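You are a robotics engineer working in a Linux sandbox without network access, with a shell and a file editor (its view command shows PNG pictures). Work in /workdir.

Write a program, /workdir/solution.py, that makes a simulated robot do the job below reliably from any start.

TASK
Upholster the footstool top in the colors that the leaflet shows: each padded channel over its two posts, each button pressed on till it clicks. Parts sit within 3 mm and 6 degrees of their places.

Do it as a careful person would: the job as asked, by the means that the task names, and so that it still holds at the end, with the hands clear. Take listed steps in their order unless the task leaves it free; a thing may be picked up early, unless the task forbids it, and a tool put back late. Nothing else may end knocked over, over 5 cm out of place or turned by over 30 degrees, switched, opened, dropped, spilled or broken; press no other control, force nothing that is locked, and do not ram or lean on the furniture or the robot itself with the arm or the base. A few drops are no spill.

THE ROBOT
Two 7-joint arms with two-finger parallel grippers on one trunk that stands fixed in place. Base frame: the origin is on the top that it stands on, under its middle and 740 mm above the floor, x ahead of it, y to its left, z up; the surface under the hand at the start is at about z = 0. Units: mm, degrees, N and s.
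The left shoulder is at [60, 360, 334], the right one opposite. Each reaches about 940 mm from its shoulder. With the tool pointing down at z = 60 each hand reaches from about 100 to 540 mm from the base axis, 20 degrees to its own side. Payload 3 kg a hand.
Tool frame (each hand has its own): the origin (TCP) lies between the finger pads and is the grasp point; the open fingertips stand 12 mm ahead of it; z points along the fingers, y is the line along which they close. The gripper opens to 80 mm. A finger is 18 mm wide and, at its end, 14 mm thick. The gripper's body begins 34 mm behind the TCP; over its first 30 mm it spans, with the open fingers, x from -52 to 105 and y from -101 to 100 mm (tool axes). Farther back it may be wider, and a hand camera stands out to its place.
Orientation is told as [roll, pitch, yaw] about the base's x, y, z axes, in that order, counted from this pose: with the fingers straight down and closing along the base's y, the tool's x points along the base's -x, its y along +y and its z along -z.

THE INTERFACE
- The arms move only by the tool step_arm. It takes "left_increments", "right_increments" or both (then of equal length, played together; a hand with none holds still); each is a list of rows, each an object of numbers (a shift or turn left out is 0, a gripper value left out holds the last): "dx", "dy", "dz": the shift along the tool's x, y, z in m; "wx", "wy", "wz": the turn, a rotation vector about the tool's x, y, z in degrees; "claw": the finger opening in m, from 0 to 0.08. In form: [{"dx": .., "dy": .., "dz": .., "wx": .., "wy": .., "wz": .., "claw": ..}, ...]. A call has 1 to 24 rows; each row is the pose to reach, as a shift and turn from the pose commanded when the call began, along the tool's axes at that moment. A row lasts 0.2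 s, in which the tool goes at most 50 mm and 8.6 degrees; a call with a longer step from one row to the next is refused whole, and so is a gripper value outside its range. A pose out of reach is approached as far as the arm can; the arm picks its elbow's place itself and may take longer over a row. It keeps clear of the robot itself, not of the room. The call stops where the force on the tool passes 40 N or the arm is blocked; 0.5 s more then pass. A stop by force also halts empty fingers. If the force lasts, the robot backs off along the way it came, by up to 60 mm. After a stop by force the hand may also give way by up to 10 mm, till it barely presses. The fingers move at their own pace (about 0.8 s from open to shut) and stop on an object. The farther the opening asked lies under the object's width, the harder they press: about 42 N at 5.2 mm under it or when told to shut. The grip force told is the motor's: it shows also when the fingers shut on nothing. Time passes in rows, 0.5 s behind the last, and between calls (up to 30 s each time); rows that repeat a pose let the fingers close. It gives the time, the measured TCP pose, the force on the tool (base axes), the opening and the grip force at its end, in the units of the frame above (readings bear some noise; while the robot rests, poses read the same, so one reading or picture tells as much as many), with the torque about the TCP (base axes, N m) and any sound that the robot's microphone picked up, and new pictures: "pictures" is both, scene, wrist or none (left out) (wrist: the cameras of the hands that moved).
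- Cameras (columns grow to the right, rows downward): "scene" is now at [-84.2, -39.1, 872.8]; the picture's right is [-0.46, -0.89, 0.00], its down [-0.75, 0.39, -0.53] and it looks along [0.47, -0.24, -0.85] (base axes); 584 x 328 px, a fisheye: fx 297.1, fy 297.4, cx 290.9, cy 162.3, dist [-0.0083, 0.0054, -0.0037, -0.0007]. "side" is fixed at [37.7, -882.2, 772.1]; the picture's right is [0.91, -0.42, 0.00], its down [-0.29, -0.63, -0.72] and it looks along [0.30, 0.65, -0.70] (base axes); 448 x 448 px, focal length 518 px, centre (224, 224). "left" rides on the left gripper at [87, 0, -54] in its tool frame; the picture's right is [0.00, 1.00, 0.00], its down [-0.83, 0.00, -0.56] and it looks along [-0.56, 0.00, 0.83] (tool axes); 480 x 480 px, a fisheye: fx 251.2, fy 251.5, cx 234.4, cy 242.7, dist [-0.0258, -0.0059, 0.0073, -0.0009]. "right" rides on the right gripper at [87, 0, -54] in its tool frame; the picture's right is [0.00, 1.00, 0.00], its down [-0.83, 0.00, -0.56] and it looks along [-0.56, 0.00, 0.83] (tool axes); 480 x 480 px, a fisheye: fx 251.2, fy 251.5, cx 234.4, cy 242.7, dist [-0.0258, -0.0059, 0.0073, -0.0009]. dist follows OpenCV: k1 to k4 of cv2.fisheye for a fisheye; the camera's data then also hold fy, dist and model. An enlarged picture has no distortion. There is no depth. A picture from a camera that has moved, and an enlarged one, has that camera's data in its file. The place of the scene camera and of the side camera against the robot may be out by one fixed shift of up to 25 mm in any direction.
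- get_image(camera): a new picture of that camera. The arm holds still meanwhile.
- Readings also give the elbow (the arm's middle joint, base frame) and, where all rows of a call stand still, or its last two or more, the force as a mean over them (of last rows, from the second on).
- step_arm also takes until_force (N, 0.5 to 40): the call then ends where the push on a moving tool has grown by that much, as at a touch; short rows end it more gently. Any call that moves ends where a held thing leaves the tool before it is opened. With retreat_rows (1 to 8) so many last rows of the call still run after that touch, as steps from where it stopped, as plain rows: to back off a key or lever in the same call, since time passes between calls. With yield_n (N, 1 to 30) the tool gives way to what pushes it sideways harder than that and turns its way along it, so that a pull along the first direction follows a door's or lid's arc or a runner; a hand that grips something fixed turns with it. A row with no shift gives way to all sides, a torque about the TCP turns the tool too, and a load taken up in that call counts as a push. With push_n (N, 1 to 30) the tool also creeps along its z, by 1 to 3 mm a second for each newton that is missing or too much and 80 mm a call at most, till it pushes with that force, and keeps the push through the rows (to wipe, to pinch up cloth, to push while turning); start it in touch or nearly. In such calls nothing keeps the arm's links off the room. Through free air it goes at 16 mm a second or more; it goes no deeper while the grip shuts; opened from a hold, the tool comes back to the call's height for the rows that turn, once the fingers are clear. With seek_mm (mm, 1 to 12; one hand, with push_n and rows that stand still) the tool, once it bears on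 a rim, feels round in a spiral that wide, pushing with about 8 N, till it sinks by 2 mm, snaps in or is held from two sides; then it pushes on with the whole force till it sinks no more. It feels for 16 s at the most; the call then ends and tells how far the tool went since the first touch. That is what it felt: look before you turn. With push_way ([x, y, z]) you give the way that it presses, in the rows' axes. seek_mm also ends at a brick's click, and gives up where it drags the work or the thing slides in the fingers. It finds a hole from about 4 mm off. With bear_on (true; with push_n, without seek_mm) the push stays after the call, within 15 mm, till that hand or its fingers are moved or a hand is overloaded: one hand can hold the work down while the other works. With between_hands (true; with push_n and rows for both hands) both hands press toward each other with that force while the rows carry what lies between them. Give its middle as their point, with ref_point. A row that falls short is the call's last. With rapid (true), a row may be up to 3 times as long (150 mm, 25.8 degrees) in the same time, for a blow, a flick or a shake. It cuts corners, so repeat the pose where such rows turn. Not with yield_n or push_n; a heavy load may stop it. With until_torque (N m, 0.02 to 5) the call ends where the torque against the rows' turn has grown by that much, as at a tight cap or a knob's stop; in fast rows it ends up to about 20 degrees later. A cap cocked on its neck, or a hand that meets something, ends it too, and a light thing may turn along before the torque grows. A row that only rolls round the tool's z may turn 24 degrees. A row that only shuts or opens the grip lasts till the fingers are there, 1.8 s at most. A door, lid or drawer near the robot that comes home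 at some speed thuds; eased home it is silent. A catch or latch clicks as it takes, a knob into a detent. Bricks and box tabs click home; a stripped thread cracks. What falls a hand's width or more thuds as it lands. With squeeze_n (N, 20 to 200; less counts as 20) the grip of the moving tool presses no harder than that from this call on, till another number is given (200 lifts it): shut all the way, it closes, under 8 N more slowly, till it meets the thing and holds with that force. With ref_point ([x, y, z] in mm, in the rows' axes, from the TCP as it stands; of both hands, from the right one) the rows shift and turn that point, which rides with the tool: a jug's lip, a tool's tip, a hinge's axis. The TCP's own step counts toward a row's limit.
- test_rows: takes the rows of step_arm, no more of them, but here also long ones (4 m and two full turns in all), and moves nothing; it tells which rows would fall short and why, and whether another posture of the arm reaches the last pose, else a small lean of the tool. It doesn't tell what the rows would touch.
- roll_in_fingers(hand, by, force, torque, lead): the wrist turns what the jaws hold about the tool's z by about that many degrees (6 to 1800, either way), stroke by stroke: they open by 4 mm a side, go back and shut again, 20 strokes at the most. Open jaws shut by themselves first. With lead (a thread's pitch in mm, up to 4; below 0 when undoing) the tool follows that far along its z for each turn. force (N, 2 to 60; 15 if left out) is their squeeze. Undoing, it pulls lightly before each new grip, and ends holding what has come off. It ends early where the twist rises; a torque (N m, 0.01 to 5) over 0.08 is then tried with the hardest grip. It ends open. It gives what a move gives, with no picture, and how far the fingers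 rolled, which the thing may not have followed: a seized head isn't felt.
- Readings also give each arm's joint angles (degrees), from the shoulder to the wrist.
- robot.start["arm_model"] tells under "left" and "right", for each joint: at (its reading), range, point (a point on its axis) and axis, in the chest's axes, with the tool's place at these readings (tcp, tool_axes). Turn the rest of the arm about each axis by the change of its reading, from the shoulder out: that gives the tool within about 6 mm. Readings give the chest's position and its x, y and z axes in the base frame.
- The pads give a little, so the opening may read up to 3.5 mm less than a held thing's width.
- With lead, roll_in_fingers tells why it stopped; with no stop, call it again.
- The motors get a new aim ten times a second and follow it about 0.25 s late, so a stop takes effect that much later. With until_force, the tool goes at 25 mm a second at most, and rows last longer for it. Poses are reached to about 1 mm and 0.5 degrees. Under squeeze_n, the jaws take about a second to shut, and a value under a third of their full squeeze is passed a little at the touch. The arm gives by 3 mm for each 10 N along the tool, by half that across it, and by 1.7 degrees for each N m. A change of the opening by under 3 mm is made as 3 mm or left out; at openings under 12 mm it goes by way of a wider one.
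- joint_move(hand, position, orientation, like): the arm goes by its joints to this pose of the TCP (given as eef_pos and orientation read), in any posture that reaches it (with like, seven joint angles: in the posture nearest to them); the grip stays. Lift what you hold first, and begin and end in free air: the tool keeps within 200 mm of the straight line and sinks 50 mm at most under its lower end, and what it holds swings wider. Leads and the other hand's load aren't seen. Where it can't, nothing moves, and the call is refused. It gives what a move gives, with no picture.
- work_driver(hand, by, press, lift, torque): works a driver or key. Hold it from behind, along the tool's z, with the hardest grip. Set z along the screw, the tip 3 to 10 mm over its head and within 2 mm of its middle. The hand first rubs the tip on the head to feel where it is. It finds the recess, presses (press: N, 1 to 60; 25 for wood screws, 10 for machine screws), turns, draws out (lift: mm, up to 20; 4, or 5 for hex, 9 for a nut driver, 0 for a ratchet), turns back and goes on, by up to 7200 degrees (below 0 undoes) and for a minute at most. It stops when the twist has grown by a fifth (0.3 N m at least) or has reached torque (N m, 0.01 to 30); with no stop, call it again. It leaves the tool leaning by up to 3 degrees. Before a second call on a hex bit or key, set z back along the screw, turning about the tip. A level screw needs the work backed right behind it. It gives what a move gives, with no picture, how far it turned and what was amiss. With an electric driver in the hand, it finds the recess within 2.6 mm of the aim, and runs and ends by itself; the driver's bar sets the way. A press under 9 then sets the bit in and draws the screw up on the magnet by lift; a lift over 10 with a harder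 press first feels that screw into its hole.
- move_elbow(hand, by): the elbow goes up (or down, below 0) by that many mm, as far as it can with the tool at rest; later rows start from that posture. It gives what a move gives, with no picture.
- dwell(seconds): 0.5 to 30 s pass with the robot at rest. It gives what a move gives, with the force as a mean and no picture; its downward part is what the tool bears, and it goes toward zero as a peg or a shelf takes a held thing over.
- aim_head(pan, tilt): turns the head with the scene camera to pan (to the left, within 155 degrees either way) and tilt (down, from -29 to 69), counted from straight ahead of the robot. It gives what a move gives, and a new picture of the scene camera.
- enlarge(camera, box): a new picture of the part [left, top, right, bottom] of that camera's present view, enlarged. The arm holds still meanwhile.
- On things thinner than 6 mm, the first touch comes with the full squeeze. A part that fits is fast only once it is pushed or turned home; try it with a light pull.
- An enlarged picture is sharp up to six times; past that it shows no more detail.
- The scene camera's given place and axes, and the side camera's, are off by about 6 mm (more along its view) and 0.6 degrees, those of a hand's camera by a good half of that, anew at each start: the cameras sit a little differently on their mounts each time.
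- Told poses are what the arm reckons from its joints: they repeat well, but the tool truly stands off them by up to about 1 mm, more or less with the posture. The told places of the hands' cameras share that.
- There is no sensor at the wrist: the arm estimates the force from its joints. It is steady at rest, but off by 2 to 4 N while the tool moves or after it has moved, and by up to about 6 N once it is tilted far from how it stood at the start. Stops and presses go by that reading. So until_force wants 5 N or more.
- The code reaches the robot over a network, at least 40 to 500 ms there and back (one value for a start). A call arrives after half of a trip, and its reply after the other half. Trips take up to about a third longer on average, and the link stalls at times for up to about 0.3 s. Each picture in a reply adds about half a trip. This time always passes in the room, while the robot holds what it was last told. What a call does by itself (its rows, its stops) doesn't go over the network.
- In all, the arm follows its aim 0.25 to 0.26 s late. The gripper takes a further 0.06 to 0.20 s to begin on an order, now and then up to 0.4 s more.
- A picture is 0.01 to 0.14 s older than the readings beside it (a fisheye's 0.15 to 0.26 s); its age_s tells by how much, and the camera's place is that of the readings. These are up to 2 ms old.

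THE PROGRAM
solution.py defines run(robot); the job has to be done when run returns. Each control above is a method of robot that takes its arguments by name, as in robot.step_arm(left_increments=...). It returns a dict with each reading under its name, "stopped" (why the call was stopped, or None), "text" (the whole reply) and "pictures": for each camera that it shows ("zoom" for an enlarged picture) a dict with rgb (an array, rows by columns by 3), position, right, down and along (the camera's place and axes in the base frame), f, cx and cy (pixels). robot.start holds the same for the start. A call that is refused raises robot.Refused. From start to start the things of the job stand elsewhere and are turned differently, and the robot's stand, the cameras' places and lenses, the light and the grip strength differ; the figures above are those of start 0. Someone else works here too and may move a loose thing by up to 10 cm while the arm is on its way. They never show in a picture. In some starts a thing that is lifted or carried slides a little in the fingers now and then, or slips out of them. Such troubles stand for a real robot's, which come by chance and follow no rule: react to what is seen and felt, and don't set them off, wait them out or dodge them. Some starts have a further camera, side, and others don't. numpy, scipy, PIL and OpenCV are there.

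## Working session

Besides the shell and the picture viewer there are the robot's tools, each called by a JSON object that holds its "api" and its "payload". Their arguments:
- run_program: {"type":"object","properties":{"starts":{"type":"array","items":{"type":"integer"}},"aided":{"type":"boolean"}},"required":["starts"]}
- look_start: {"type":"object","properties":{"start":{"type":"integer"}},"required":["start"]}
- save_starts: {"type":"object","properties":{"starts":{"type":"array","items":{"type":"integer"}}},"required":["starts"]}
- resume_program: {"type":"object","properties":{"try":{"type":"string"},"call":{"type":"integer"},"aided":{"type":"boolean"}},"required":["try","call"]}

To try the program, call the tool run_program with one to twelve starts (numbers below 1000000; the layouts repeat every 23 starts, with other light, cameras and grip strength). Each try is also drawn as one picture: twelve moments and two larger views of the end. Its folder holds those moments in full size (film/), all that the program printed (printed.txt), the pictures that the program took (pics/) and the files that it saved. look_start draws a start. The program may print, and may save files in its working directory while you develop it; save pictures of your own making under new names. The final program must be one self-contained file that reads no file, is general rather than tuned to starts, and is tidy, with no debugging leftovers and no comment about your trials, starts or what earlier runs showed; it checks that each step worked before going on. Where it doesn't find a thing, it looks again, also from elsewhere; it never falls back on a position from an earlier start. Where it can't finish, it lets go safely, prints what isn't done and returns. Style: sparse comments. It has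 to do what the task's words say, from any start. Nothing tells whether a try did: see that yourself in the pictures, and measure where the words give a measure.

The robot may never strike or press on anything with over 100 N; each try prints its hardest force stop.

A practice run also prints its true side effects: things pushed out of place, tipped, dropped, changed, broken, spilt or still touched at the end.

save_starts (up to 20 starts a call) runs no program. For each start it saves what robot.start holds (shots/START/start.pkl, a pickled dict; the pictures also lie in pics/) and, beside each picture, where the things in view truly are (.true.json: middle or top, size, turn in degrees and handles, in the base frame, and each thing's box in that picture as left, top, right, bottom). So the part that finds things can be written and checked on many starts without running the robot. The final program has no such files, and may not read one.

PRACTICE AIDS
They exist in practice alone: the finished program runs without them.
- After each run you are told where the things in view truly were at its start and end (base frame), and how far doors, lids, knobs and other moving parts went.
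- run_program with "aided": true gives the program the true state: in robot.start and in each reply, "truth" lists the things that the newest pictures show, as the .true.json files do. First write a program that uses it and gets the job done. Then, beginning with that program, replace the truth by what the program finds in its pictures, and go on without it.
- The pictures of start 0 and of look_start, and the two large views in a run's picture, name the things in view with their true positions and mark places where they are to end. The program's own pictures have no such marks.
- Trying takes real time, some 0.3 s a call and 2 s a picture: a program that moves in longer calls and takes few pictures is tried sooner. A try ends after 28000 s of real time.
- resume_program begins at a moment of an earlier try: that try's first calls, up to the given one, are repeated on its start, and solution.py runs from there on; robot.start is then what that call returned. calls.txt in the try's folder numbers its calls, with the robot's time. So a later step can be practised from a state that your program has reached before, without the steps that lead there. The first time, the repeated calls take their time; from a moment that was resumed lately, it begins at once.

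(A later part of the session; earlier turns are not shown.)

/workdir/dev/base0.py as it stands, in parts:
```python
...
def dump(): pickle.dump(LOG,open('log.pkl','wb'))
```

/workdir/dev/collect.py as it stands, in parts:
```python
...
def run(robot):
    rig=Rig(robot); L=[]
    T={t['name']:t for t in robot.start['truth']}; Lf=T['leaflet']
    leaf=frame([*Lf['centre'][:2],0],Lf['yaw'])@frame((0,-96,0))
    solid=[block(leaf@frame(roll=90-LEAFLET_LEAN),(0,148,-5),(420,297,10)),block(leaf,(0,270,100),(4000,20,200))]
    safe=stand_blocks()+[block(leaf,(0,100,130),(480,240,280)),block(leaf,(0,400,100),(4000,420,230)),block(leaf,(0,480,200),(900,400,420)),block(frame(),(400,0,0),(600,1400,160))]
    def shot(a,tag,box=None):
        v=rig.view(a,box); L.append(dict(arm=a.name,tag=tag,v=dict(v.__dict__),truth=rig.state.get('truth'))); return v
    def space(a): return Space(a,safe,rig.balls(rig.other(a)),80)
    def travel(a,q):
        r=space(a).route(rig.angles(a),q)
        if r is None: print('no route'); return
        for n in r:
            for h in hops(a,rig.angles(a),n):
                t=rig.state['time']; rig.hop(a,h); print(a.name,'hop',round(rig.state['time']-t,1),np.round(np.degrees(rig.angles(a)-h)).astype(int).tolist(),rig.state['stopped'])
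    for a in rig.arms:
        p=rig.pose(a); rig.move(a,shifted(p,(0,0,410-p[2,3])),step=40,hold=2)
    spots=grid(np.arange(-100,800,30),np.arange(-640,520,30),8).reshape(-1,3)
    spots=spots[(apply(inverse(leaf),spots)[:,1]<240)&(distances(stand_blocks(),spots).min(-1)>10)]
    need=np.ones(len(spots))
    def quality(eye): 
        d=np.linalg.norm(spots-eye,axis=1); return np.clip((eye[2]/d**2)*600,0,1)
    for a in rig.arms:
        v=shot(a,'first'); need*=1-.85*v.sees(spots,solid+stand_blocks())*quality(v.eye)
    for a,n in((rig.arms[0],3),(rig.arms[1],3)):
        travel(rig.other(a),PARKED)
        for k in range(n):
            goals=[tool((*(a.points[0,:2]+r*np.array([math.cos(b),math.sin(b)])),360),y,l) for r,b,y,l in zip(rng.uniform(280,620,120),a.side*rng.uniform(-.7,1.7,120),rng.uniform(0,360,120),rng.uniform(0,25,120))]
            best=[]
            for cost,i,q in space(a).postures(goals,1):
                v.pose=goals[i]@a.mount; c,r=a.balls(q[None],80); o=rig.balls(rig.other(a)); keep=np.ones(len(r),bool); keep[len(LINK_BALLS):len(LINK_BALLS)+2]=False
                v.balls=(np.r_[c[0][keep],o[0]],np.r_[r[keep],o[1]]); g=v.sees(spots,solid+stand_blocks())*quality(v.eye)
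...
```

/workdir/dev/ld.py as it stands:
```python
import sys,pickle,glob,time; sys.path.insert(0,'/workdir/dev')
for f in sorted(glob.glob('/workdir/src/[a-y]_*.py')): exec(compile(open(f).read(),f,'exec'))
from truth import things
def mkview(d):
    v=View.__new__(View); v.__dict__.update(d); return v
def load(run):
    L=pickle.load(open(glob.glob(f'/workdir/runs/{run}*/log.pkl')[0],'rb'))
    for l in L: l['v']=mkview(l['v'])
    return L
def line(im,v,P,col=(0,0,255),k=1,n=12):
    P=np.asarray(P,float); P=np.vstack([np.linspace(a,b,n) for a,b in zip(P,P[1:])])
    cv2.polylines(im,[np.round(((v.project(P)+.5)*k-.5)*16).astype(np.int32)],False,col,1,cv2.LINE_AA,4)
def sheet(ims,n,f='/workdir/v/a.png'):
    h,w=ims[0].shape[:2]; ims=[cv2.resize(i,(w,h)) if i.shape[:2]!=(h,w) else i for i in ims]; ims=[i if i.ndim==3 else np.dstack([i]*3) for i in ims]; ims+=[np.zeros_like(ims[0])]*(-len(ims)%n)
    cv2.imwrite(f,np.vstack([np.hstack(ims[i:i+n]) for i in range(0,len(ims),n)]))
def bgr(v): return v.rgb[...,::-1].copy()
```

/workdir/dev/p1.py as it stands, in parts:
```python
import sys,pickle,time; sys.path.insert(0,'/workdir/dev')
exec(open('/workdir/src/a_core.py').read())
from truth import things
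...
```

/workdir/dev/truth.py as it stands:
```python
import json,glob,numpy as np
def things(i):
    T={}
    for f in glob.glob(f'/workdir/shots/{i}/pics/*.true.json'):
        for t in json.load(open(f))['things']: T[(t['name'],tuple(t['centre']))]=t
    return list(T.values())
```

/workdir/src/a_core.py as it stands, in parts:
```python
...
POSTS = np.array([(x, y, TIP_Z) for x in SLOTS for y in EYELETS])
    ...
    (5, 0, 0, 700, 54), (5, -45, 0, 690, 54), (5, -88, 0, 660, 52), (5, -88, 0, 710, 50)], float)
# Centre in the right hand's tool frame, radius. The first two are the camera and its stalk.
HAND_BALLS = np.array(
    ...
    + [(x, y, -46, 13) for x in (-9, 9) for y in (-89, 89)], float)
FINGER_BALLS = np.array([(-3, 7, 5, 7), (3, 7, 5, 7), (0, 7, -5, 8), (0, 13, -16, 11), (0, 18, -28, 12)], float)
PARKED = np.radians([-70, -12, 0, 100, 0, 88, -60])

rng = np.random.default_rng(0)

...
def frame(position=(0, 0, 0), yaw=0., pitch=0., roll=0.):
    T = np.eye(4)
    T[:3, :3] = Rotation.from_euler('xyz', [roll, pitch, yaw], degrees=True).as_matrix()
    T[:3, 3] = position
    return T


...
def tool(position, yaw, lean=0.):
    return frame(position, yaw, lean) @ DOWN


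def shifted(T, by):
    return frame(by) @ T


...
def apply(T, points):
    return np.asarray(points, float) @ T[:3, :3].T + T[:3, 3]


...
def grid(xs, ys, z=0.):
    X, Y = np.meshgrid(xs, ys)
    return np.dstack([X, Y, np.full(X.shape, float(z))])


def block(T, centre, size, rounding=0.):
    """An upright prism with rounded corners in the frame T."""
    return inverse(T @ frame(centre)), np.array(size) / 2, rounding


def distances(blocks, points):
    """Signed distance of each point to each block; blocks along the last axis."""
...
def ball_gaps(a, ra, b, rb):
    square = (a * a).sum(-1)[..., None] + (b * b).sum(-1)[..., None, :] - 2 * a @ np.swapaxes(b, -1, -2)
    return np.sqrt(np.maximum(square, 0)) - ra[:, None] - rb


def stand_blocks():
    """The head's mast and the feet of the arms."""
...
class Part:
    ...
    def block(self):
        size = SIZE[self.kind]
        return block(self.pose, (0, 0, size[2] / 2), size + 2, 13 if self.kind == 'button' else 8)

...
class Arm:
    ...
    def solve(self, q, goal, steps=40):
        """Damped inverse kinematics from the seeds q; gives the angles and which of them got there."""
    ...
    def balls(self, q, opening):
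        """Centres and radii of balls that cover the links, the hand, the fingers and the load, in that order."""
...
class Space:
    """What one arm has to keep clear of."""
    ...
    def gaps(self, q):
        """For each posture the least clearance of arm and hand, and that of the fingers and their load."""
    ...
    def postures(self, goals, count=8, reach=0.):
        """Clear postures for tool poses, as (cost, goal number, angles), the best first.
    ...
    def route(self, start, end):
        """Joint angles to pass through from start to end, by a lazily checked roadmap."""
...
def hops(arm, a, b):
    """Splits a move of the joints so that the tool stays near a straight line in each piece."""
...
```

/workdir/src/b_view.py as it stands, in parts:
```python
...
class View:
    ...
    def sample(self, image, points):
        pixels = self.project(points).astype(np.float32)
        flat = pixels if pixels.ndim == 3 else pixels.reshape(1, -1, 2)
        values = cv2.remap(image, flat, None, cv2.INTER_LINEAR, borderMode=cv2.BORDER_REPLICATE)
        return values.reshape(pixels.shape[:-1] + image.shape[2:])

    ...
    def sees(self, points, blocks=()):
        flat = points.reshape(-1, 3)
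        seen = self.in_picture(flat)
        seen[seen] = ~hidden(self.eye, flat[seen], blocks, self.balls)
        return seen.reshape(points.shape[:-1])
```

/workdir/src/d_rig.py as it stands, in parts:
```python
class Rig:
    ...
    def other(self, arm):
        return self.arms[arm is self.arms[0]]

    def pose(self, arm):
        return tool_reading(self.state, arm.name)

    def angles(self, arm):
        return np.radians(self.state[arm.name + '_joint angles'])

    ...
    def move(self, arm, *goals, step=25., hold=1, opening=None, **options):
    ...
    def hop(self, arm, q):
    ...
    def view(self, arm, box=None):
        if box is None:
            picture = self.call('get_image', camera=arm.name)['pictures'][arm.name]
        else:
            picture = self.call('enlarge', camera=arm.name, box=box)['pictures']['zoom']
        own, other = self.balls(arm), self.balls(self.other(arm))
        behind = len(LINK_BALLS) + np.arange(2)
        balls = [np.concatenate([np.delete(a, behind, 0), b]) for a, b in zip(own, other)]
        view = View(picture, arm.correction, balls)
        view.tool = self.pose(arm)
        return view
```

View /workdir/v/a.png

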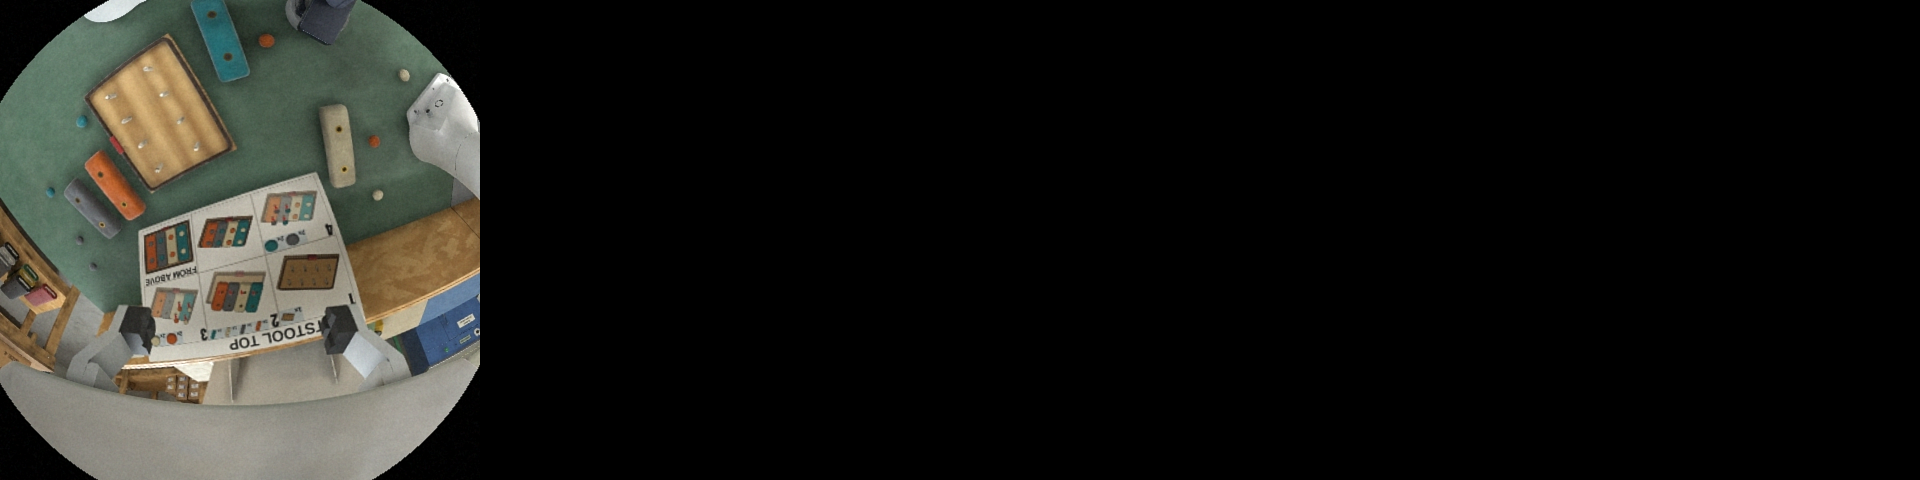

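```bash
cd /workdir; tail -n 4 runs/013_start23/calls.txt | cut -c1-420; echo; tail -n 5 runs/013_start29/calls.txt | cut -c1-420; python3 -c "
exec(open('dev/ld.py').read())
o=[]
for r in (28,32,33,36,42):
    L=load('013_start%d'%r)
    o+=[bgr(l['v']) for l in L if l['tag']=='over']
o+=[bgr(l['v']) for l in L if l['tag'] in('cal','close')][:7]
sheet(o,4)"
```

```text
30 50.4 s get_image
31 50.9 s enlarge
32 52.9 s joint_move
33 55.4 s joint_move

21 30.9 s joint_move
22 31.9 s joint_move
23 33.0 s dwell
24 33.0 s get_image
25 34.1 s joint_move
```

View /workdir/v/a.png

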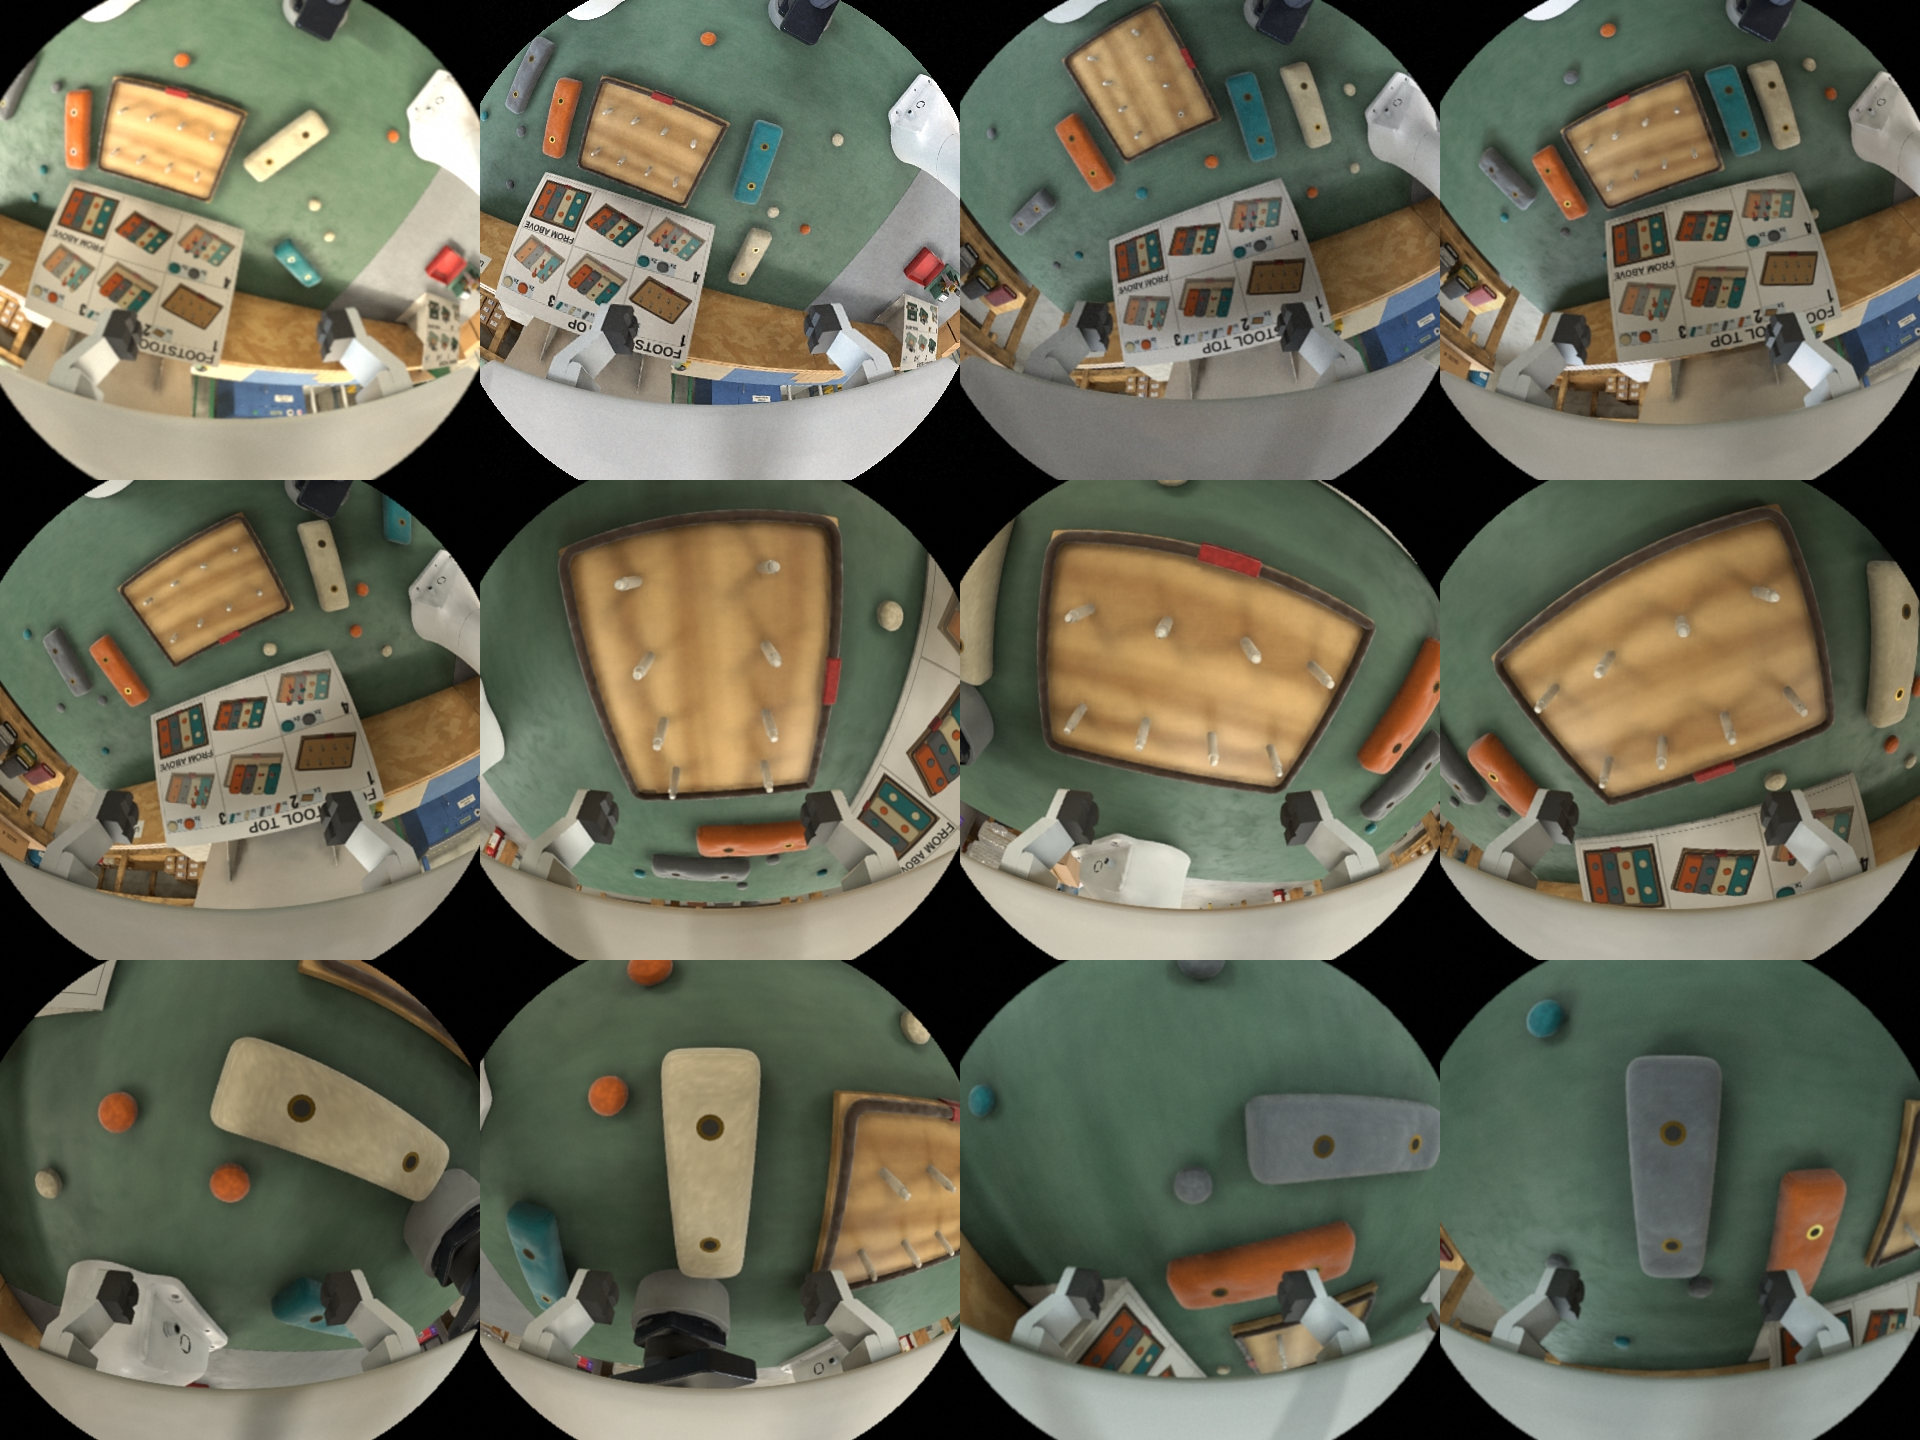

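```bash
cd /workdir && python3 - <<'E'
s=open('src/a_core.py').read()
a=s.index("# Centre in the right hand's tool frame"); b=s.index("FINGER_BALLS")
s=s[:a]+'''# Centre in the right hand's tool frame, radius. The camera and its stalk come first.
CAMERA_BALLS = [(91, 0, -61, 16), (66, 0, -82, 12), (45, 0, -92, 12)] + [
    (x, y, z, 8) for x in (85, 98) for y in (-8, 8) for z in (-52, -70)]
HAND_BALLS = np.array(
    CAMERA_BALLS + [(0, 0, -125, 46), (0, 0, -160, 46), (0, -62, -127, 28)]
    + [(-44, y, z, 8) for y in (-8, 8) for z in (-52, -61, -70, -79)]
    + [(0, y, -56, 23) for y in np.linspace(-78, 78, 9)]
    + [(0, y, -78, 31) for y in np.linspace(-70, 70, 7)]
    + [(x, y, -46, 12) for x in (-9, 9) for y in (-89, 89)], float)
'''+s[b:]
open('src/a_core.py','w').write(s)
s=open('src/d_rig.py').read()
s=s.replace("np.arange(2)","np.arange(len(CAMERA_BALLS))")
open('src/d_rig.py','w').write(s)
s=open('dev/collect.py').read()
head=s.split("    def shot(")[0].replace("block(frame(),(400,0,0),(600,1400,160))","block(frame(),(400,0,0),(1600,1400,80)),block(frame([*T['footstool board']['centre'][:2],0]),(0,0,0),(300,300,120),150)")
tail='''    def space(a): return Space(a,safe,rig.balls(rig.other(a)),80)
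    def travel(a,q):
        r=space(a).route(rig.angles(a),q)
        if r is None: return
        for n in r:
            for h in hops(a,rig.angles(a),n):
                d=dict(arm=a.name,a=rig.angles(a),q=h,other=rig.angles(rig.other(a)),t=rig.state['time']); L.append(d)
                try: rig.hop(a,h)
                except Trouble as e: d['no']=str(e); return
                d['got']=rig.angles(a); d['t']=rig.state['time']-d['t']; d['stop']=rig.state['stopped']
    for a in rig.arms:
        p=rig.pose(a); rig.move(a,shifted(p,(0,0,410-p[2,3])),step=40,hold=2)
    for a in rig.arms:
        o=rig.other(a); P=PARKED.copy(); P[0]=np.radians(-125); travel(o,P)
        for k in range(60):
            base=(a if k%3 else o); goals=[]
            for _ in range(12):
                b=rng.uniform(-.6 if base is a else 0,1.9)*base.side; r=rng.uniform(140,290) if base is a else rng.uniform(100,220)
                goals.append(tool((*(base.points[0,:2]+r*np.array([math.cos(b),math.sin(b)])),rng.uniform(70,110)),rng.uniform(0,360),rng.choice([0,0,0,-15,25,40])))
            r=space(a).postures(goals,6)
            if r: travel(a,r[rng.integers(len(r))][2])
    pickle.dump(L,open('log.pkl','wb'))
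'''
open('dev/collect4.py','w').write(head+tail)
E
cat src/a_core.py src/b_view.py src/d_rig.py dev/collect4.py | sed 's/^rng = np.random.default_rng(0)/rng = np.random.default_rng()/' > solution.py
```

```text
(no output)
```

{"api": "run_program", "payload": {"starts": [1,20], "aided": true}}

```text
start 1: the program ran to its end; ended at 851 s after 308 calls; force stops 0; side effects: none; picture: runs/014_start1/film.png
truly, at the start (base frame, mm): footstool board middle [333.0, -103.0, 25.0], turned -16.0 degrees; padded channel middle [315.0, 86.0, 16.0], turned -87.0 degrees; padded channel middle [484.0, 180.0, 16.0], turned 78.0 degrees; padded channel middle [302.0, -375.0, 16.0], turned 87.0 degrees; padded channel middle [368.0, -282.0, 16.0], turned -88.0 degrees; covered button middle [295.0, 179.0, 7.0], turned -88.0 degrees; covered button middle [234.0, 258.0, 7.0], turned -178.0 degrees; covered button middle [357.0, 293.0, 7.0], turned -20.0 degrees; covered button middle [472.0, 302.0, 7.0], turned 173.0 degrees; covered button middle [408.0, -512.0, 7.0], turned -47.0 degrees; covered button middle [470.0, -427.0, 7.0], turned 150.0 degrees; covered button middle [213.0, -524.0, 7.0], turned -101.0 degrees; covered button middle [113.0, -157.0, 7.0], turned 97.0 degrees; leaflet middle [609.0, -164.0, 133.0], turned -93.0 degrees; wiring chart middle [861.0, -100.0, 195.0], turned 90.0 degrees
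truly, at the end (base frame, mm): footstool board middle [333.0, -103.0, 25.0], turned -16.0 degrees; padded channel middle [252.0, 127.0, 16.0], turned -85.0 degrees; padded channel middle [484.0, 180.0, 16.0], turned 78.0 degrees; padded channel middle [302.0, -375.0, 16.0], turned 87.0 degrees; padded channel middle [368.0, -282.0, 16.0], turned -88.0 degrees; covered button middle [295.0, 179.0, 7.0], turned -88.0 degrees; covered button middle [234.0, 258.0, 7.0], turned -178.0 degrees; covered button middle [357.0, 293.0, 7.0], turned -20.0 degrees; covered button middle [472.0, 302.0, 7.0], turned 173.0 degrees; covered button middle [408.0, -512.0, 7.0], turned -47.0 degrees; covered button middle [470.0, -427.0, 7.0], turned 150.0 degrees; covered button middle [113.0, -157.0, 7.0], turned 97.0 degrees; leaflet middle [609.0, -164.0, 133.0], turned -93.0 degrees

start 20: the program ran to its end; ended at 765 s after 281 calls; force stops 0; side effects: none; picture: runs/014_start20/film.png
truly, at the start (base frame, mm): footstool board middle [274.0, -26.0, 25.0], turned -2.0 degrees; padded channel middle [481.0, 404.0, 16.0], turned -118.0 degrees; padded channel middle [423.0, 202.0, 16.0], turned -177.0 degrees; padded channel middle [527.0, -407.0, 16.0], turned 6.0 degrees; padded channel middle [289.0, -340.0, 16.0], turned 21.0 degrees; covered button middle [542.0, 261.0, 7.0], turned -89.0 degrees; covered button middle [361.0, 123.0, 7.0], turned 12.0 degrees; covered button middle [342.0, 446.0, 7.0], turned 126.0 degrees; covered button middle [341.0, 239.0, 7.0], turned 80.0 degrees; covered button middle [433.0, -246.0, 7.0], turned 77.0 degrees; covered button middle [446.0, -98.0, 7.0], turned -38.0 degrees; covered button middle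 [438.0, -348.0, 7.0], turned 45.0 degrees; covered button middle [286.0, -169.0, 7.0], turned 53.0 degrees; leaflet middle [616.0, -2.0, 133.0], turned -89.0 degrees; wiring chart middle [861.0, 0.0, 195.0], turned 90.0 degrees
truly, at the end (base frame, mm): footstool board middle [274.0, -26.0, 25.0], turned -2.0 degrees; padded channel middle [481.0, 404.0, 16.0], turned -118.0 degrees; padded channel middle [423.0, 202.0, 16.0], turned -177.0 degrees; padded channel middle [527.0, -407.0, 16.0], turned 6.0 degrees; padded channel middle [289.0, -340.0, 16.0], turned 21.0 degrees; covered button middle [542.0, 261.0, 7.0], turned -89.0 degrees; covered button middle [361.0, 123.0, 7.0], turned 12.0 degrees; covered button middle [342.0, 446.0, 7.0], turned 126.0 degrees; covered button middle [341.0, 239.0, 7.0], turned 80.0 degrees; covered button middle [433.0, -246.0, 7.0], turned 77.0 degrees; covered button middle [446.0, -98.0, 7.0], turned -38.0 degrees; covered button middle [438.0, -348.0, 7.0], turned 45.0 degrees; covered button middle [286.0, -169.0, 7.0], turned 53.0 degrees; leaflet middle [616.0, -2.0, 133.0], turned -89.0 degrees
```

```bash
cd /workdir; cat > dev/k1.py <<'E'
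exec(open('/workdir/dev/ld.py').read())
rows=[]
for f in glob.glob('/workdir/runs/014*/log.pkl'):
    i=int(f.split('start')[1].split('/')[0]); st=pickle.load(open(f'/workdir/shots/{i}/start.pkl','rb')); A={h:Arm(h,st) for h in('left','right')}
    for d in pickle.load(open(f,'rb')):
        a=A[d['arm']]; o=A['left' if a.name=='right' else 'right']; q=np.linspace(d['a'],d['q'],30)
        c,r=a.balls(q,80); oc,orr=o.balls(d['other'][None],80); elbow,wrist,hand=np.searchsorted(a.link,(2,5,6)); B=stand_blocks()
        D=distances(B,c[:,elbow:])-r[elbow:,None]; own=D[...,6:10] if a.name=='right' else D[...,10:14]; oth=D[...,10:14] if a.name=='right' else D[...,6:10]
        g=np.stack([D[...,:6].min((1,2)),own.min((1,2)),oth.min((1,2)),ball_gaps(c,r,oc[0],orr).min((1,2)),ball_gaps(c[:,wrist-4:],r[wrist-4:],c[:,:elbow+1],r[:elbow+1]).min((1,2)),ball_gaps(c[:,hand:],r[hand:],c[:,:wrist-4],r[:wrist-4]).min((1,2)),np.degrees(np.minimum(q-a.low,a.high-q).min(1))+4],1)
        dev=-1 if 'no' in d else np.degrees(np.abs(d['got']-d['q']).max())
        rows.append((dev,g[-1],g.min(0),np.degrees(d['q']),d.get('stop'),d['t']/max(.3,np.abs(d['q']-d['a']).max())))
print(len(rows),sum(r[0]<0 for r in rows),sum(r[0]>15 for r in rows),'cols mast ownbase otherbase otherarm wrist-shoulder hand-arm limit')
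I=lambda x:np.round(x).astype(int).tolist()
for r in [r for r in rows if r[0]<0][:28]+[r for r in rows if r[0]>15 or r[4]][:22]: print(int(r[0]),I(r[1]),I(r[2]),I(r[3]),r[4] or '')
ok=np.array([r[1] for r in rows if 0<=r[0]<8]); print(np.round(np.percentile(ok,[0,2,5,10],axis=0)))
E
python3 dev/k1.py
```

```text
585 43 11 cols mast ownbase otherbase otherarm wrist-shoulder hand-arm limit
-1 [71, 334, 33, 37, 297, 160, 52] [57, 115, 33, 37, 33, 82, 5] [98, 25, -18, 122, 14, 34, 65] 
-1 [4, 336, 24, 30, 275, 157, 46] [4, 302, 24, 30, 244, 157, 33] [89, 24, 1, 128, -1, 28, -57] 
-1 [137, 30, 423, 395, 10, 29, 4] [137, 30, 423, 395, 10, 29, 4] [160, -8, -103, 165, 150, -15, -22] 
-1 [310, 68, 679, 498, 13, 76, 11] [298, 55, 671, 498, 13, 58, 8] [-151, -20, 104, 163, -121, -22, 42] 
-1 [54, 334, 24, 31, 278, 156, 47] [47, 289, 24, 31, 223, 144, 32] [82, 25, 0, 127, 0, 28, 67] 
-1 [25, 319, 26, 31, 241, 158, 48] [25, 298, 26, 31, 196, 155, 26] [95, 26, -12, 126, -41, 30, -64] 
-1 [53, 334, 26, 34, 269, 157, 47] [53, 288, 26, 34, 191, 157, 25] [71, 25, 12, 127, -10, 29, -84] 
-1 [88, 24, 384, 344, 16, 29, 4] [74, 24, 381, 344, 16, 29, 4] [-35, -6, 105, 163, -160, -17, -194] 
-1 [88, 324, 36, 42, 305, 159, 4] [81, 324, 35, 42, 272, 159, 4] [89, 32, -13, 116, 13, 33, 115] 
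-1 [6, 307, 20, 29, 316, 158, 5] [6, 307, 20, 29, 283, 158, 5] [123, 42, -45, 114, 23, 47, 114] 
-1 [326, 32, 644, 558, 30, 33, 5] [247, 32, 611, 490, 30, 33, 5] [-93, 8, 34, 169, -127, -25, -170] 
-1 [101, 312, 20, 29, 298, 140, 37] [101, 233, 20, 29, 185, 140, 17] [78, 39, -3, 112, -4, 4, -171] 
-1 [74, 331, 26, 34, 285, 158, 51] [74, 215, 26, 34, 209, 158, 25] [81, 28, -1, 123, 1, 30, -106] 
-1 [19, 322, 32, 40, 232, 158, 45] [19, 285, 32, 40, 230, 152, 27] [52, 29, 34, 129, -33, 30, -97] 
-1 [280, 23, 584, 525, 30, 30, 8] [246, 23, 584, 485, 30, 30, 8] [-49, 9, 58, 166, 140, -12, -30] 
-1 [107, 325, 30, 38, 281, 165, 4] [107, 181, 30, 38, 120, 161, 4] [67, 31, 12, 114, -21, 49, -205] 
-1 [141, 301, 19, 25, 313, 124, 4] [95, 280, 18, 25, 166, 110, 4] [62, 45, 16, 108, 10, -11, -205] 
-1 [114, 316, 19, 19, 293, 161, 62] [87, 316, 19, 19, 270, 161, 53] [65, 37, 17, 109, -16, 37, -50] 
-1 [254, 77, 512, 526, 8, 79, 4] [254, 77, 465, 469, 8, 79, 4] [84, -38, -103, 170, -133, 21, -107] 
-1 [99, 329, 19, 26, 284, 160, 48] [99, 237, 19, 26, 178, 159, 20] [68, 29, 12, 118, -10, 34, -161] 
-1 [293, 75, 691, 518, 5, 31, 10] [277, 75, 669, 518, 5, 31, 10] [52, 9, -97, 164, -152, -19, -5] 
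-1 [13, 340, 20, 23, 271, 158, 45] [13, 262, 20, 23, 177, 158, 25] [83, 21, 5, 129, -4, 31, -115] 
-1 [114, 321, 19, 23, 308, 162, 65] [114, 289, 19, 23, 248, 162, 35] [76, 34, 0, 106, 0, 40, 25] 
-1 [320, 27, 671, 525, 33, 33, 4] [220, 27, 643, 492, 33, 33, 4] [-49, 8, 31, 162, 160, -12, 114] 
-1 [61, 30, 368, 342, 7, 57, 6] [30, 30, 295, 294, 7, 57, 6] [152, 9, -67, 168, -135, -12, -102] 
-1 [98, 305, 23, 29, 321, 163, 56] [86, 305, 23, 29, 233, 142, 40] [76, 43, 0, 95, 0, 42, -23] 
-1 [151, 84, 448, 393, 7, 54, 4] [151, 84, 288, 260, 7, 54, 4] [-45, -8, 100, 170, 123, -7, -52] 
-1 [121, 317, 21, 24, 312, 163, 45] [121, 317, 21, 24, 300, 154, 45] [72, 36, 4, 101, -3, 43, -164] 
16 [176, 294, 344, 263, 192, 124, 21] [44, 260, 67, 67, 174, 124, 21] [90, -1, -32, 151, 40, -12, -67] 
15 [272, 79, 640, 515, 47, 89, 5] [217, 79, 539, 491, 32, 89, 5] [-40, -1, 22, 169, -35, 49, -11] 
16 [202, 110, 532, 476, 105, 110, 11] [165, 99, 417, 392, 60, 75, 10] [21, 0, 9, 163, 129, -9, 11] 
28 [192, 199, 449, 429, 177, 147, 16] [192, 81, 449, 429, 54, 87, 8] [25, 1, 15, 158, 91, 13, -9] 
26 [186, 163, 363, 367, 78, 132, 8] [18, 95, 298, 303, 17, 96, 8] [22, -1, 15, 166, -31, -3, 18] 
16 [215, 113, 481, 459, 39, 120, 6] [215, 69, 481, 459, 39, 72, 6] [15, 0, 7, 168, -76, 25, -28] 
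21 [23, 92, 308, 311, 37, 77, 13] [16, 92, 91, 74, 37, 77, 13] [139, -1, -73, 161, -146, -10, 17] 
30 [212, 168, 502, 464, 174, 164, 14] [212, 124, 502, 464, 132, 132, 12] [20, -1, 1, 160, 30, 45, 23] 
31 [164, 303, 280, 228, 261, 125, 22] [79, 253, 89, 81, 183, 125, 22] [56, 12, 6, 144, 28, -11, -80] 
16 [243, 160, 596, 495, 130, 156, 7] [202, 160, 455, 407, 130, 156, 7] [-9, -1, 11, 167, 23, 26, -160] 
53 [235, 112, 613, 501, 69, 117, 4] [235, 112, 594, 492, 69, 117, 4] [-43, 0, 53, 170, 83, 0, -147] 
[[ 5. 40. 26. 19.  6. 21.  4.]
 [18. 54. 45. 35. 21. 49.  4.]
 [26. 68. 54. 52. 30. 64.  4.]
 [40. 87. 82. 70. 44. 76.  4.]]
```

```bash
cd /workdir && python3 - <<'E'
s=open('dev/collect4.py').read()
head=s.split("    for a in rig.arms:\n        o=rig.other")[0].replace(",block(frame(),(400,0,0),(1600,1400,80)),block(frame([*T['footstool board']['centre'][:2],0]),(0,0,0),(300,300,120),150)",",block(frame(),(400,0,0),(1600,1400,120))")
tail='''    a,o=rig.arms; P=PARKED.copy(); P[0]=np.radians(-127); travel(o,P)
    B=T['footstool board']; board=frame([*B['centre'][:2],0],B['yaw']); s=1 if apply(board,(1,0,0))[1]<B['centre'][1] else -1
    for dy in(90,-90):
        r=space(a).postures([tool(apply(board,(0,0,110)),B['yaw']+dy)],20); travel(a,r[0][2])
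        goal=tool(apply(board,(84*s,0,110)),B['yaw']+dy)
        for x in (84,100,115):
            goal=tool(apply(board,(x*s,0,95)),B['yaw']+dy)
            t=robot.test_rows(left_increments=rig.rows(a,[goal,shifted(goal,(0,0,-45))],25))['text']
            g=space(a).gaps(a.solve(rig.angles(a)[None],shifted(goal,(0,0,-20)))[0])[0]; c=apply(goal,HAND_BALLS[:,:3]*[1,-1,1]); g=(distances(stand_blocks()[6:10],c).min(1)-HAND_BALLS[:,3]).min()
            print(dy,x,round(g,1),t[:260].replace('\\n',' '))
'''
open('dev/collect5.py','w').write(head+tail)
E
cat src/a_core.py src/b_view.py src/d_rig.py dev/collect5.py > solution.py
```

```text
(no output)
```

{"api": "run_program", "payload": {"starts": [10], "aided": true}}

```text
start 10: the program ran to its end; ended at 16 s after 13 calls; force stops 0; side effects: none; picture: runs/015_start10/film.png
truly, at the start (base frame, mm): footstool board middle [221.0, -160.0, 25.0], turned -133.0 degrees; padded channel middle [207.0, 52.0, 16.0], turned -48.0 degrees; padded channel middle [133.0, 136.0, 16.0], turned -41.0 degrees; padded channel middle [577.0, -349.0, 16.0], turned 51.0 degrees; padded channel middle [383.0, -223.0, 16.0], turned -46.0 degrees; covered button middle [187.0, 316.0, 7.0], turned 91.0 degrees; covered button middle [49.0, 203.0, 7.0], turned -127.0 degrees; covered button middle [290.0, 253.0, 7.0], turned 121.0 degrees; covered button middle [320.0, 21.0, 7.0], turned 151.0 degrees; covered button middle [436.0, -86.0, 7.0], turned 164.0 degrees; covered button middle [675.0, -206.0, 7.0], turned -81.0 degrees; covered button middle [746.0, -274.0, 7.0], turned 93.0 degrees; covered button middle [390.0, -487.0, 7.0], turned 61.0 degrees; leaflet middle [510.0, 86.0, 133.0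], turned -45.0 degrees; wiring chart middle [680.0, 256.0, 195.0], turned 135.0 degrees
truly, at the end (base frame, mm): footstool board middle [221.0, -160.0, 25.0], turned -133.0 degrees; padded channel middle [207.0, 52.0, 16.0], turned -48.0 degrees; padded channel middle [133.0, 136.0, 16.0], turned -41.0 degrees; padded channel middle [577.0, -349.0, 16.0], turned 51.0 degrees; padded channel middle [383.0, -223.0, 16.0], turned -46.0 degrees; covered button middle [187.0, 316.0, 7.0], turned 91.0 degrees; covered button middle [49.0, 203.0, 7.0], turned -127.0 degrees; covered button middle [290.0, 253.0, 7.0], turned 121.0 degrees; covered button middle [320.0, 21.0, 7.0], turned 151.0 degrees; covered button middle [436.0, -86.0, 7.0], turned 164.0 degrees; covered button middle [675.0, -206.0, 7.0], turned -81.0 degrees; covered button middle [746.0, -274.0, 7.0], turned 93.0 degrees; covered button middle [390.0, -487.0, 7.0], turned 61.0 degrees; leaflet middle [510.0, 86.0, 133.0], turned -45.0 degrees
90 84 5.7 left hand would fall short: row 3, 4, 5, 6 (row 3: the arm would meet the robot's body; short by 12.0 mm and 0.0 degrees; no clear posture reaches the last pose from here; it does with the tool turned by [-22.0, 20.0, 0.0] degrees about the base axes)
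90 100 -10.0 left hand would fall short: row 3, 4, 5, 6, 7 (row 3: the arm would meet the robot's body; short by 9.0 mm and 0.0 degrees; no clear posture reaches the last pose from here)
90 115 -12.0 left hand would fall short: row 3, 4, 5, 6, 7 (row 3: the arm would meet the robot's body; short by 19.0 mm and 0.0 degrees; no clear posture reaches the last pose from here)
-90 84 5.7 left hand would fall short: row 3, 4, 5, 6 (row 3: the arm would meet the robot's body; short by 12.0 mm and 0.0 degrees; no clear posture reaches the last pose from here; it does with the tool turned by [-22.0, 20.0, 0.0] degrees about the base axes)
-90 100 -10.0 left hand would fall short: row 3, 4, 5, 6, 7 (row 3: the arm would meet the robot's body; short by 9.0 mm and 0.0 degrees; no clear posture reaches the last pose from here)
-90 115 -12.0 left hand would fall short: row 3, 4, 5, 6, 7 (row 3: the arm would meet the robot's body; short by 19.0 mm and 0.0 degrees; no clear posture reaches the last pose from here)
```

```bash
cd /workdir; cat >> dev/ld.py <<'E'
def truth_of(i):
    T=things(i%23); g=lambda n:[t for t in T if t['name']==n]
    L=g('leaflet')[0]; B=g('footstool board')[0]; C=g('wiring chart')[0]
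    leaf=frame([*L['centre'][:2],0],L['yaw'])@frame((0,-96,0)); board=frame([*B['centre'][:2],0],B['yaw'])
    wall=frame([*C['centre'][:2],0],C['yaw']-180)@frame((0,-123,0))
    parts=[Part('channel' if 'chan' in t['name'] else 'button','x',frame([*t['centre'][:2],0],t['yaw'])) for t in g('padded channel')+g('covered button')]
    return leaf,board,wall,parts
RUNS=[('011_start14',14)]+[('013_start%d'%i,i) for i in(26,28,32,33,36,42)]
E
cat > dev/c2.py <<'E'
exec(open('/workdir/dev/ld.py').read())
rows=[]
def chroma(rgb):
    L=np.log(rgb.astype(np.float32)+10); return np.stack([L[...,0]-L[...,1],L[...,2]-L[...,1],L[...,1]],-1)
for run,i in RUNS:
    leaf,board,wall,parts=truth_of(i); ms=[]
    occ=stand_blocks()+[block(leaf@frame(roll=60),(0,150,-3),(430,310,6)),block(wall,(0,20,110),(4000,40,230))]
    for l in load(run):
        v=l['v']
        if v.dist is None: continue
        C=chroma(cv2.GaussianBlur(v.rgb,(0,0),.7))
        g=C[(C[...,0]<-.1)&(C[...,0]>-.6)&(C[...,1]<-.04)&(C[...,1]-C[...,0]>-.02)&(C[...,2]>3.5)]
        m=np.median(g,0); ms.append((l['arm'][0],*np.round(m[:2]*100).astype(int).tolist()))
        def s(k,P):
            if v.sees(P,occ).all() and np.linalg.norm(P[0]-v.eye)<750: rows.append((k,*(np.median(v.sample(C,P),0)-m)))
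        a=np.arange(8)*.785
        for p in parts:
            if p.kind=='channel': s('c',apply(p.pose,[(x,y,30) for x in(-10,0,10) for y in(-65,-15,0,15,65)]))
            else: s('b',apply(p.pose,np.c_[3*np.cos(a),3*np.sin(a),a*0+10])); s('m',apply(p.pose,np.c_[32*np.cos(a),32*np.sin(a),a*0]))
        s('w',apply(board,[(x,y,14) for x in(-56,0,56) for y in(-70,0,70)])); s('t',apply(board,[(x,-95,21) for x in(-10,0,10)])); s('r',apply(board,[(sx*121,y,21) for y in(-50,0,50) for sx in(-1,1)]))
        for x in(-150,0,150): s('p',apply(leaf@frame(roll=60),[(x+d,6,2) for d in(-20,0,20)]))
        for x in(-400,400): s('W',apply(wall,[(x+d,-2,60) for d in(-20,0,20)]))
    print(i,' '.join('%s%d,%d'%m for m in ms))
im=np.full((700,1800,3),255,np.uint8); col=dict(c=(255,0,0),b=(0,0,255),w=(0,160,200),m=(0,160,0),t=(255,0,255),r=(0,0,0),p=(200,200,0),W=(120,120,120))
for ox in(0,900):
    for a in np.arange(-.8,1.7,.2): cv2.line(im,(ox+int(330+a*400),0),(ox+int(330+a*400),700),(150,150,150) if abs(a)<.01 else (230,230,230))
    for a in np.arange(-1,1.1,.2): cv2.line(im,(ox,int(300-a*(400 if ox==0 else 250))),(ox+900,int(300-a*(400 if ox==0 else 250))),(150,150,150) if abs(a)<.01 else (230,230,230))
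for k,a,b,l in rows:
    cv2.circle(im,(int(330+a*400),int(300-b*400)),2,col[k],-1); cv2.circle(im,(900+int(330+a*400),int(300-l*250)),2,col[k],-1)
cv2.imwrite('/workdir/v/a.png',im)
E
python3 dev/c2.py
```

```text
14 l-27,-14 r-28,-13 l-26,-15 l-27,-14 l-27,-14 r-28,-13 r-28,-13 r-28,-15 r-26,-13 r-29,-15
26 l-20,-15 r-18,-19 l-20,-15 l-19,-16 l-19,-17 l-19,-15 l-18,-15 l-19,-14 l-18,-14 l-18,-14 r-18,-19 r-18,-17 r-18,-18 r-17,-18 r-18,-19
28 l-34,-13 r-21,-21 l-31,-13 l-33,-11 l-30,-12 l-28,-13 l-37,-14 l-29,-14 l-29,-14 l-41,-8 l-43,-8 l-23,-22 r-22,-22 r-21,-22 r-21,-21 r-19,-20 r-22,-23
32 l-17,-14 r-28,-9 l-19,-13 l-19,-14 l-20,-15 l-18,-13 l-19,-12 l-19,-13 l-19,-11 l-19,-14 l-18,-14 l-18,-13 r-27,-9 r-26,-10 r-27,-8 r-28,-8 r-27,-8
33 l-21,-13 r-24,-13 l-20,-12 l-20,-14 l-20,-15 l-20,-12 l-19,-12 l-20,-12 l-19,-12 l-18,-12 l-18,-12 r-24,-14 r-23,-14 r-24,-15 r-22,-14 r-24,-14
36 l-20,-15 r-18,-18 l-20,-15 l-19,-16 l-18,-17 l-20,-15 l-20,-15 l-21,-15 l-15,-10 l-17,-17 l-18,-16 r-18,-18 r-19,-19 r-19,-18 r-18,-17 r-16,-16
42 l-18,-18 r-24,-16 l-19,-20 l-16,-16 l-17,-16 l-16,-17 l-14,-15 l-18,-18 l-28,-11 l-25,-8 l-16,-15 r-24,-16 r-23,-17 r-24,-17 r-23,-16 r-23,-17
```

View /workdir/v/a.png

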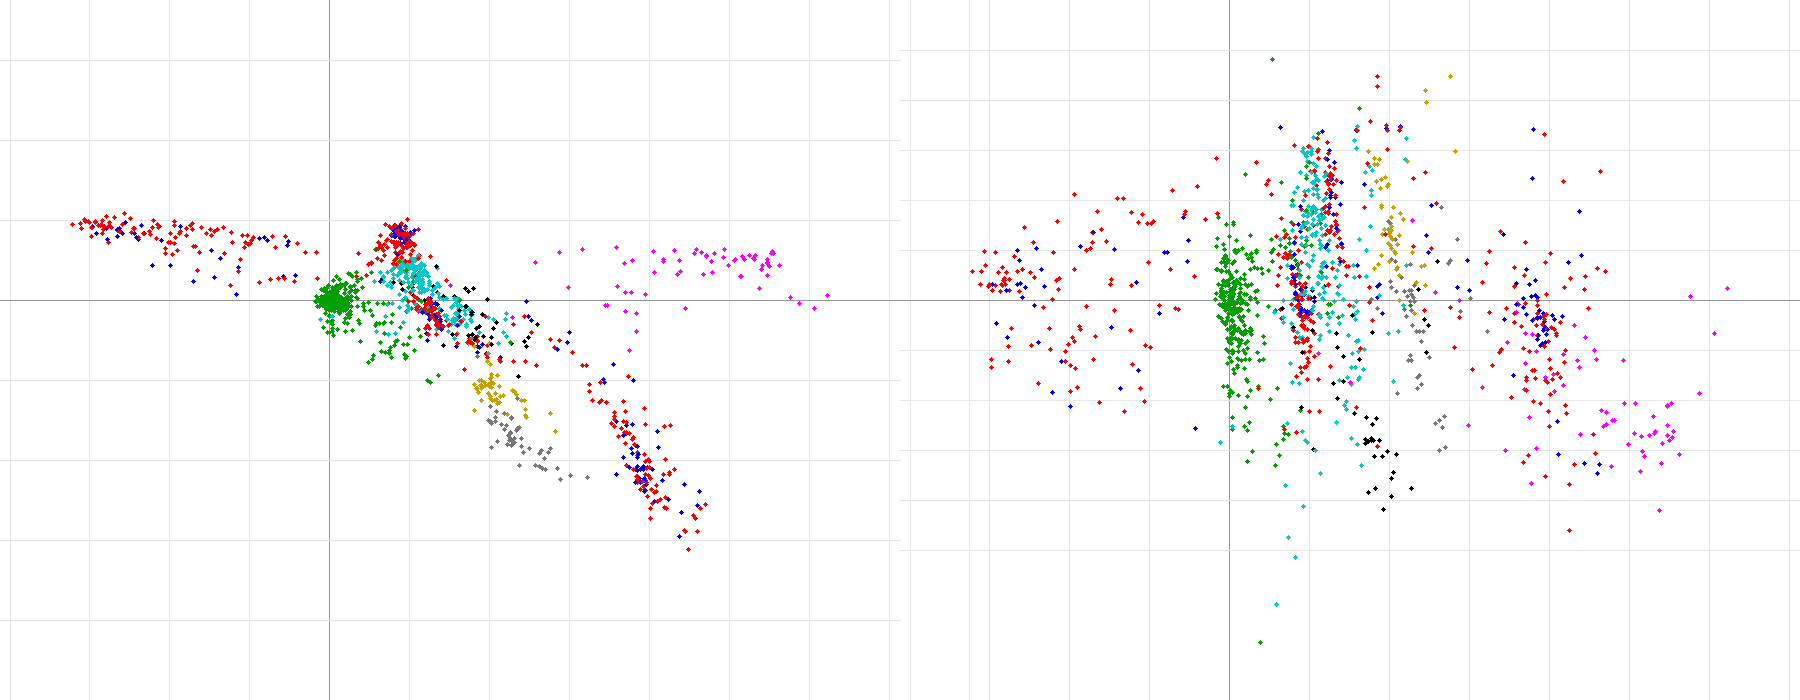

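```bash
cd /workdir; cat > dev/g3.py <<'E'
exec(open('/workdir/dev/ld.py').read())
L=pickle.load(open('runs/007_start20/log.pkl','rb')); print([(l['tag'],bool(l['box'])) for l in L])
o=[l['pic']['rgb'][...,::-1] for l in L if not l['box']]
sheet([cv2.resize(i,(400,400)) for i in o[:10]],5); top=cv2.imread('v/a.png')
t=[]
for run,i in RUNS[1:]:
    leaf,board,wall,parts=truth_of(i); v=[l['v'] for l in load(run) if l['tag']=='cal'][0]
    for P in apply(board,POSTS)[[0,3,4,5,6]]:
        g=np.arange(-20,20,.3); t.append(v.sample(v.rgb,grid(P[0]+g,P[1]+g,50))[...,::-1])
sheet(t,15); b=cv2.imread('v/a.png'); cv2.imwrite('v/a.png',np.vstack([top,cv2.resize(b,(2000,b.shape[0]))]))
E
python3 dev/g3.py
```

```text
[('', False), ('', False), ('', False), ('', False), ('', True), ('', False), ('', True), ('', False), ('', False), ('', False), ('', False), ('', True), ('', False), ('', True), ('', True), ('', True), ('', False), ('', False), ('', True), ('', True), ('', False), ('', True)]
```

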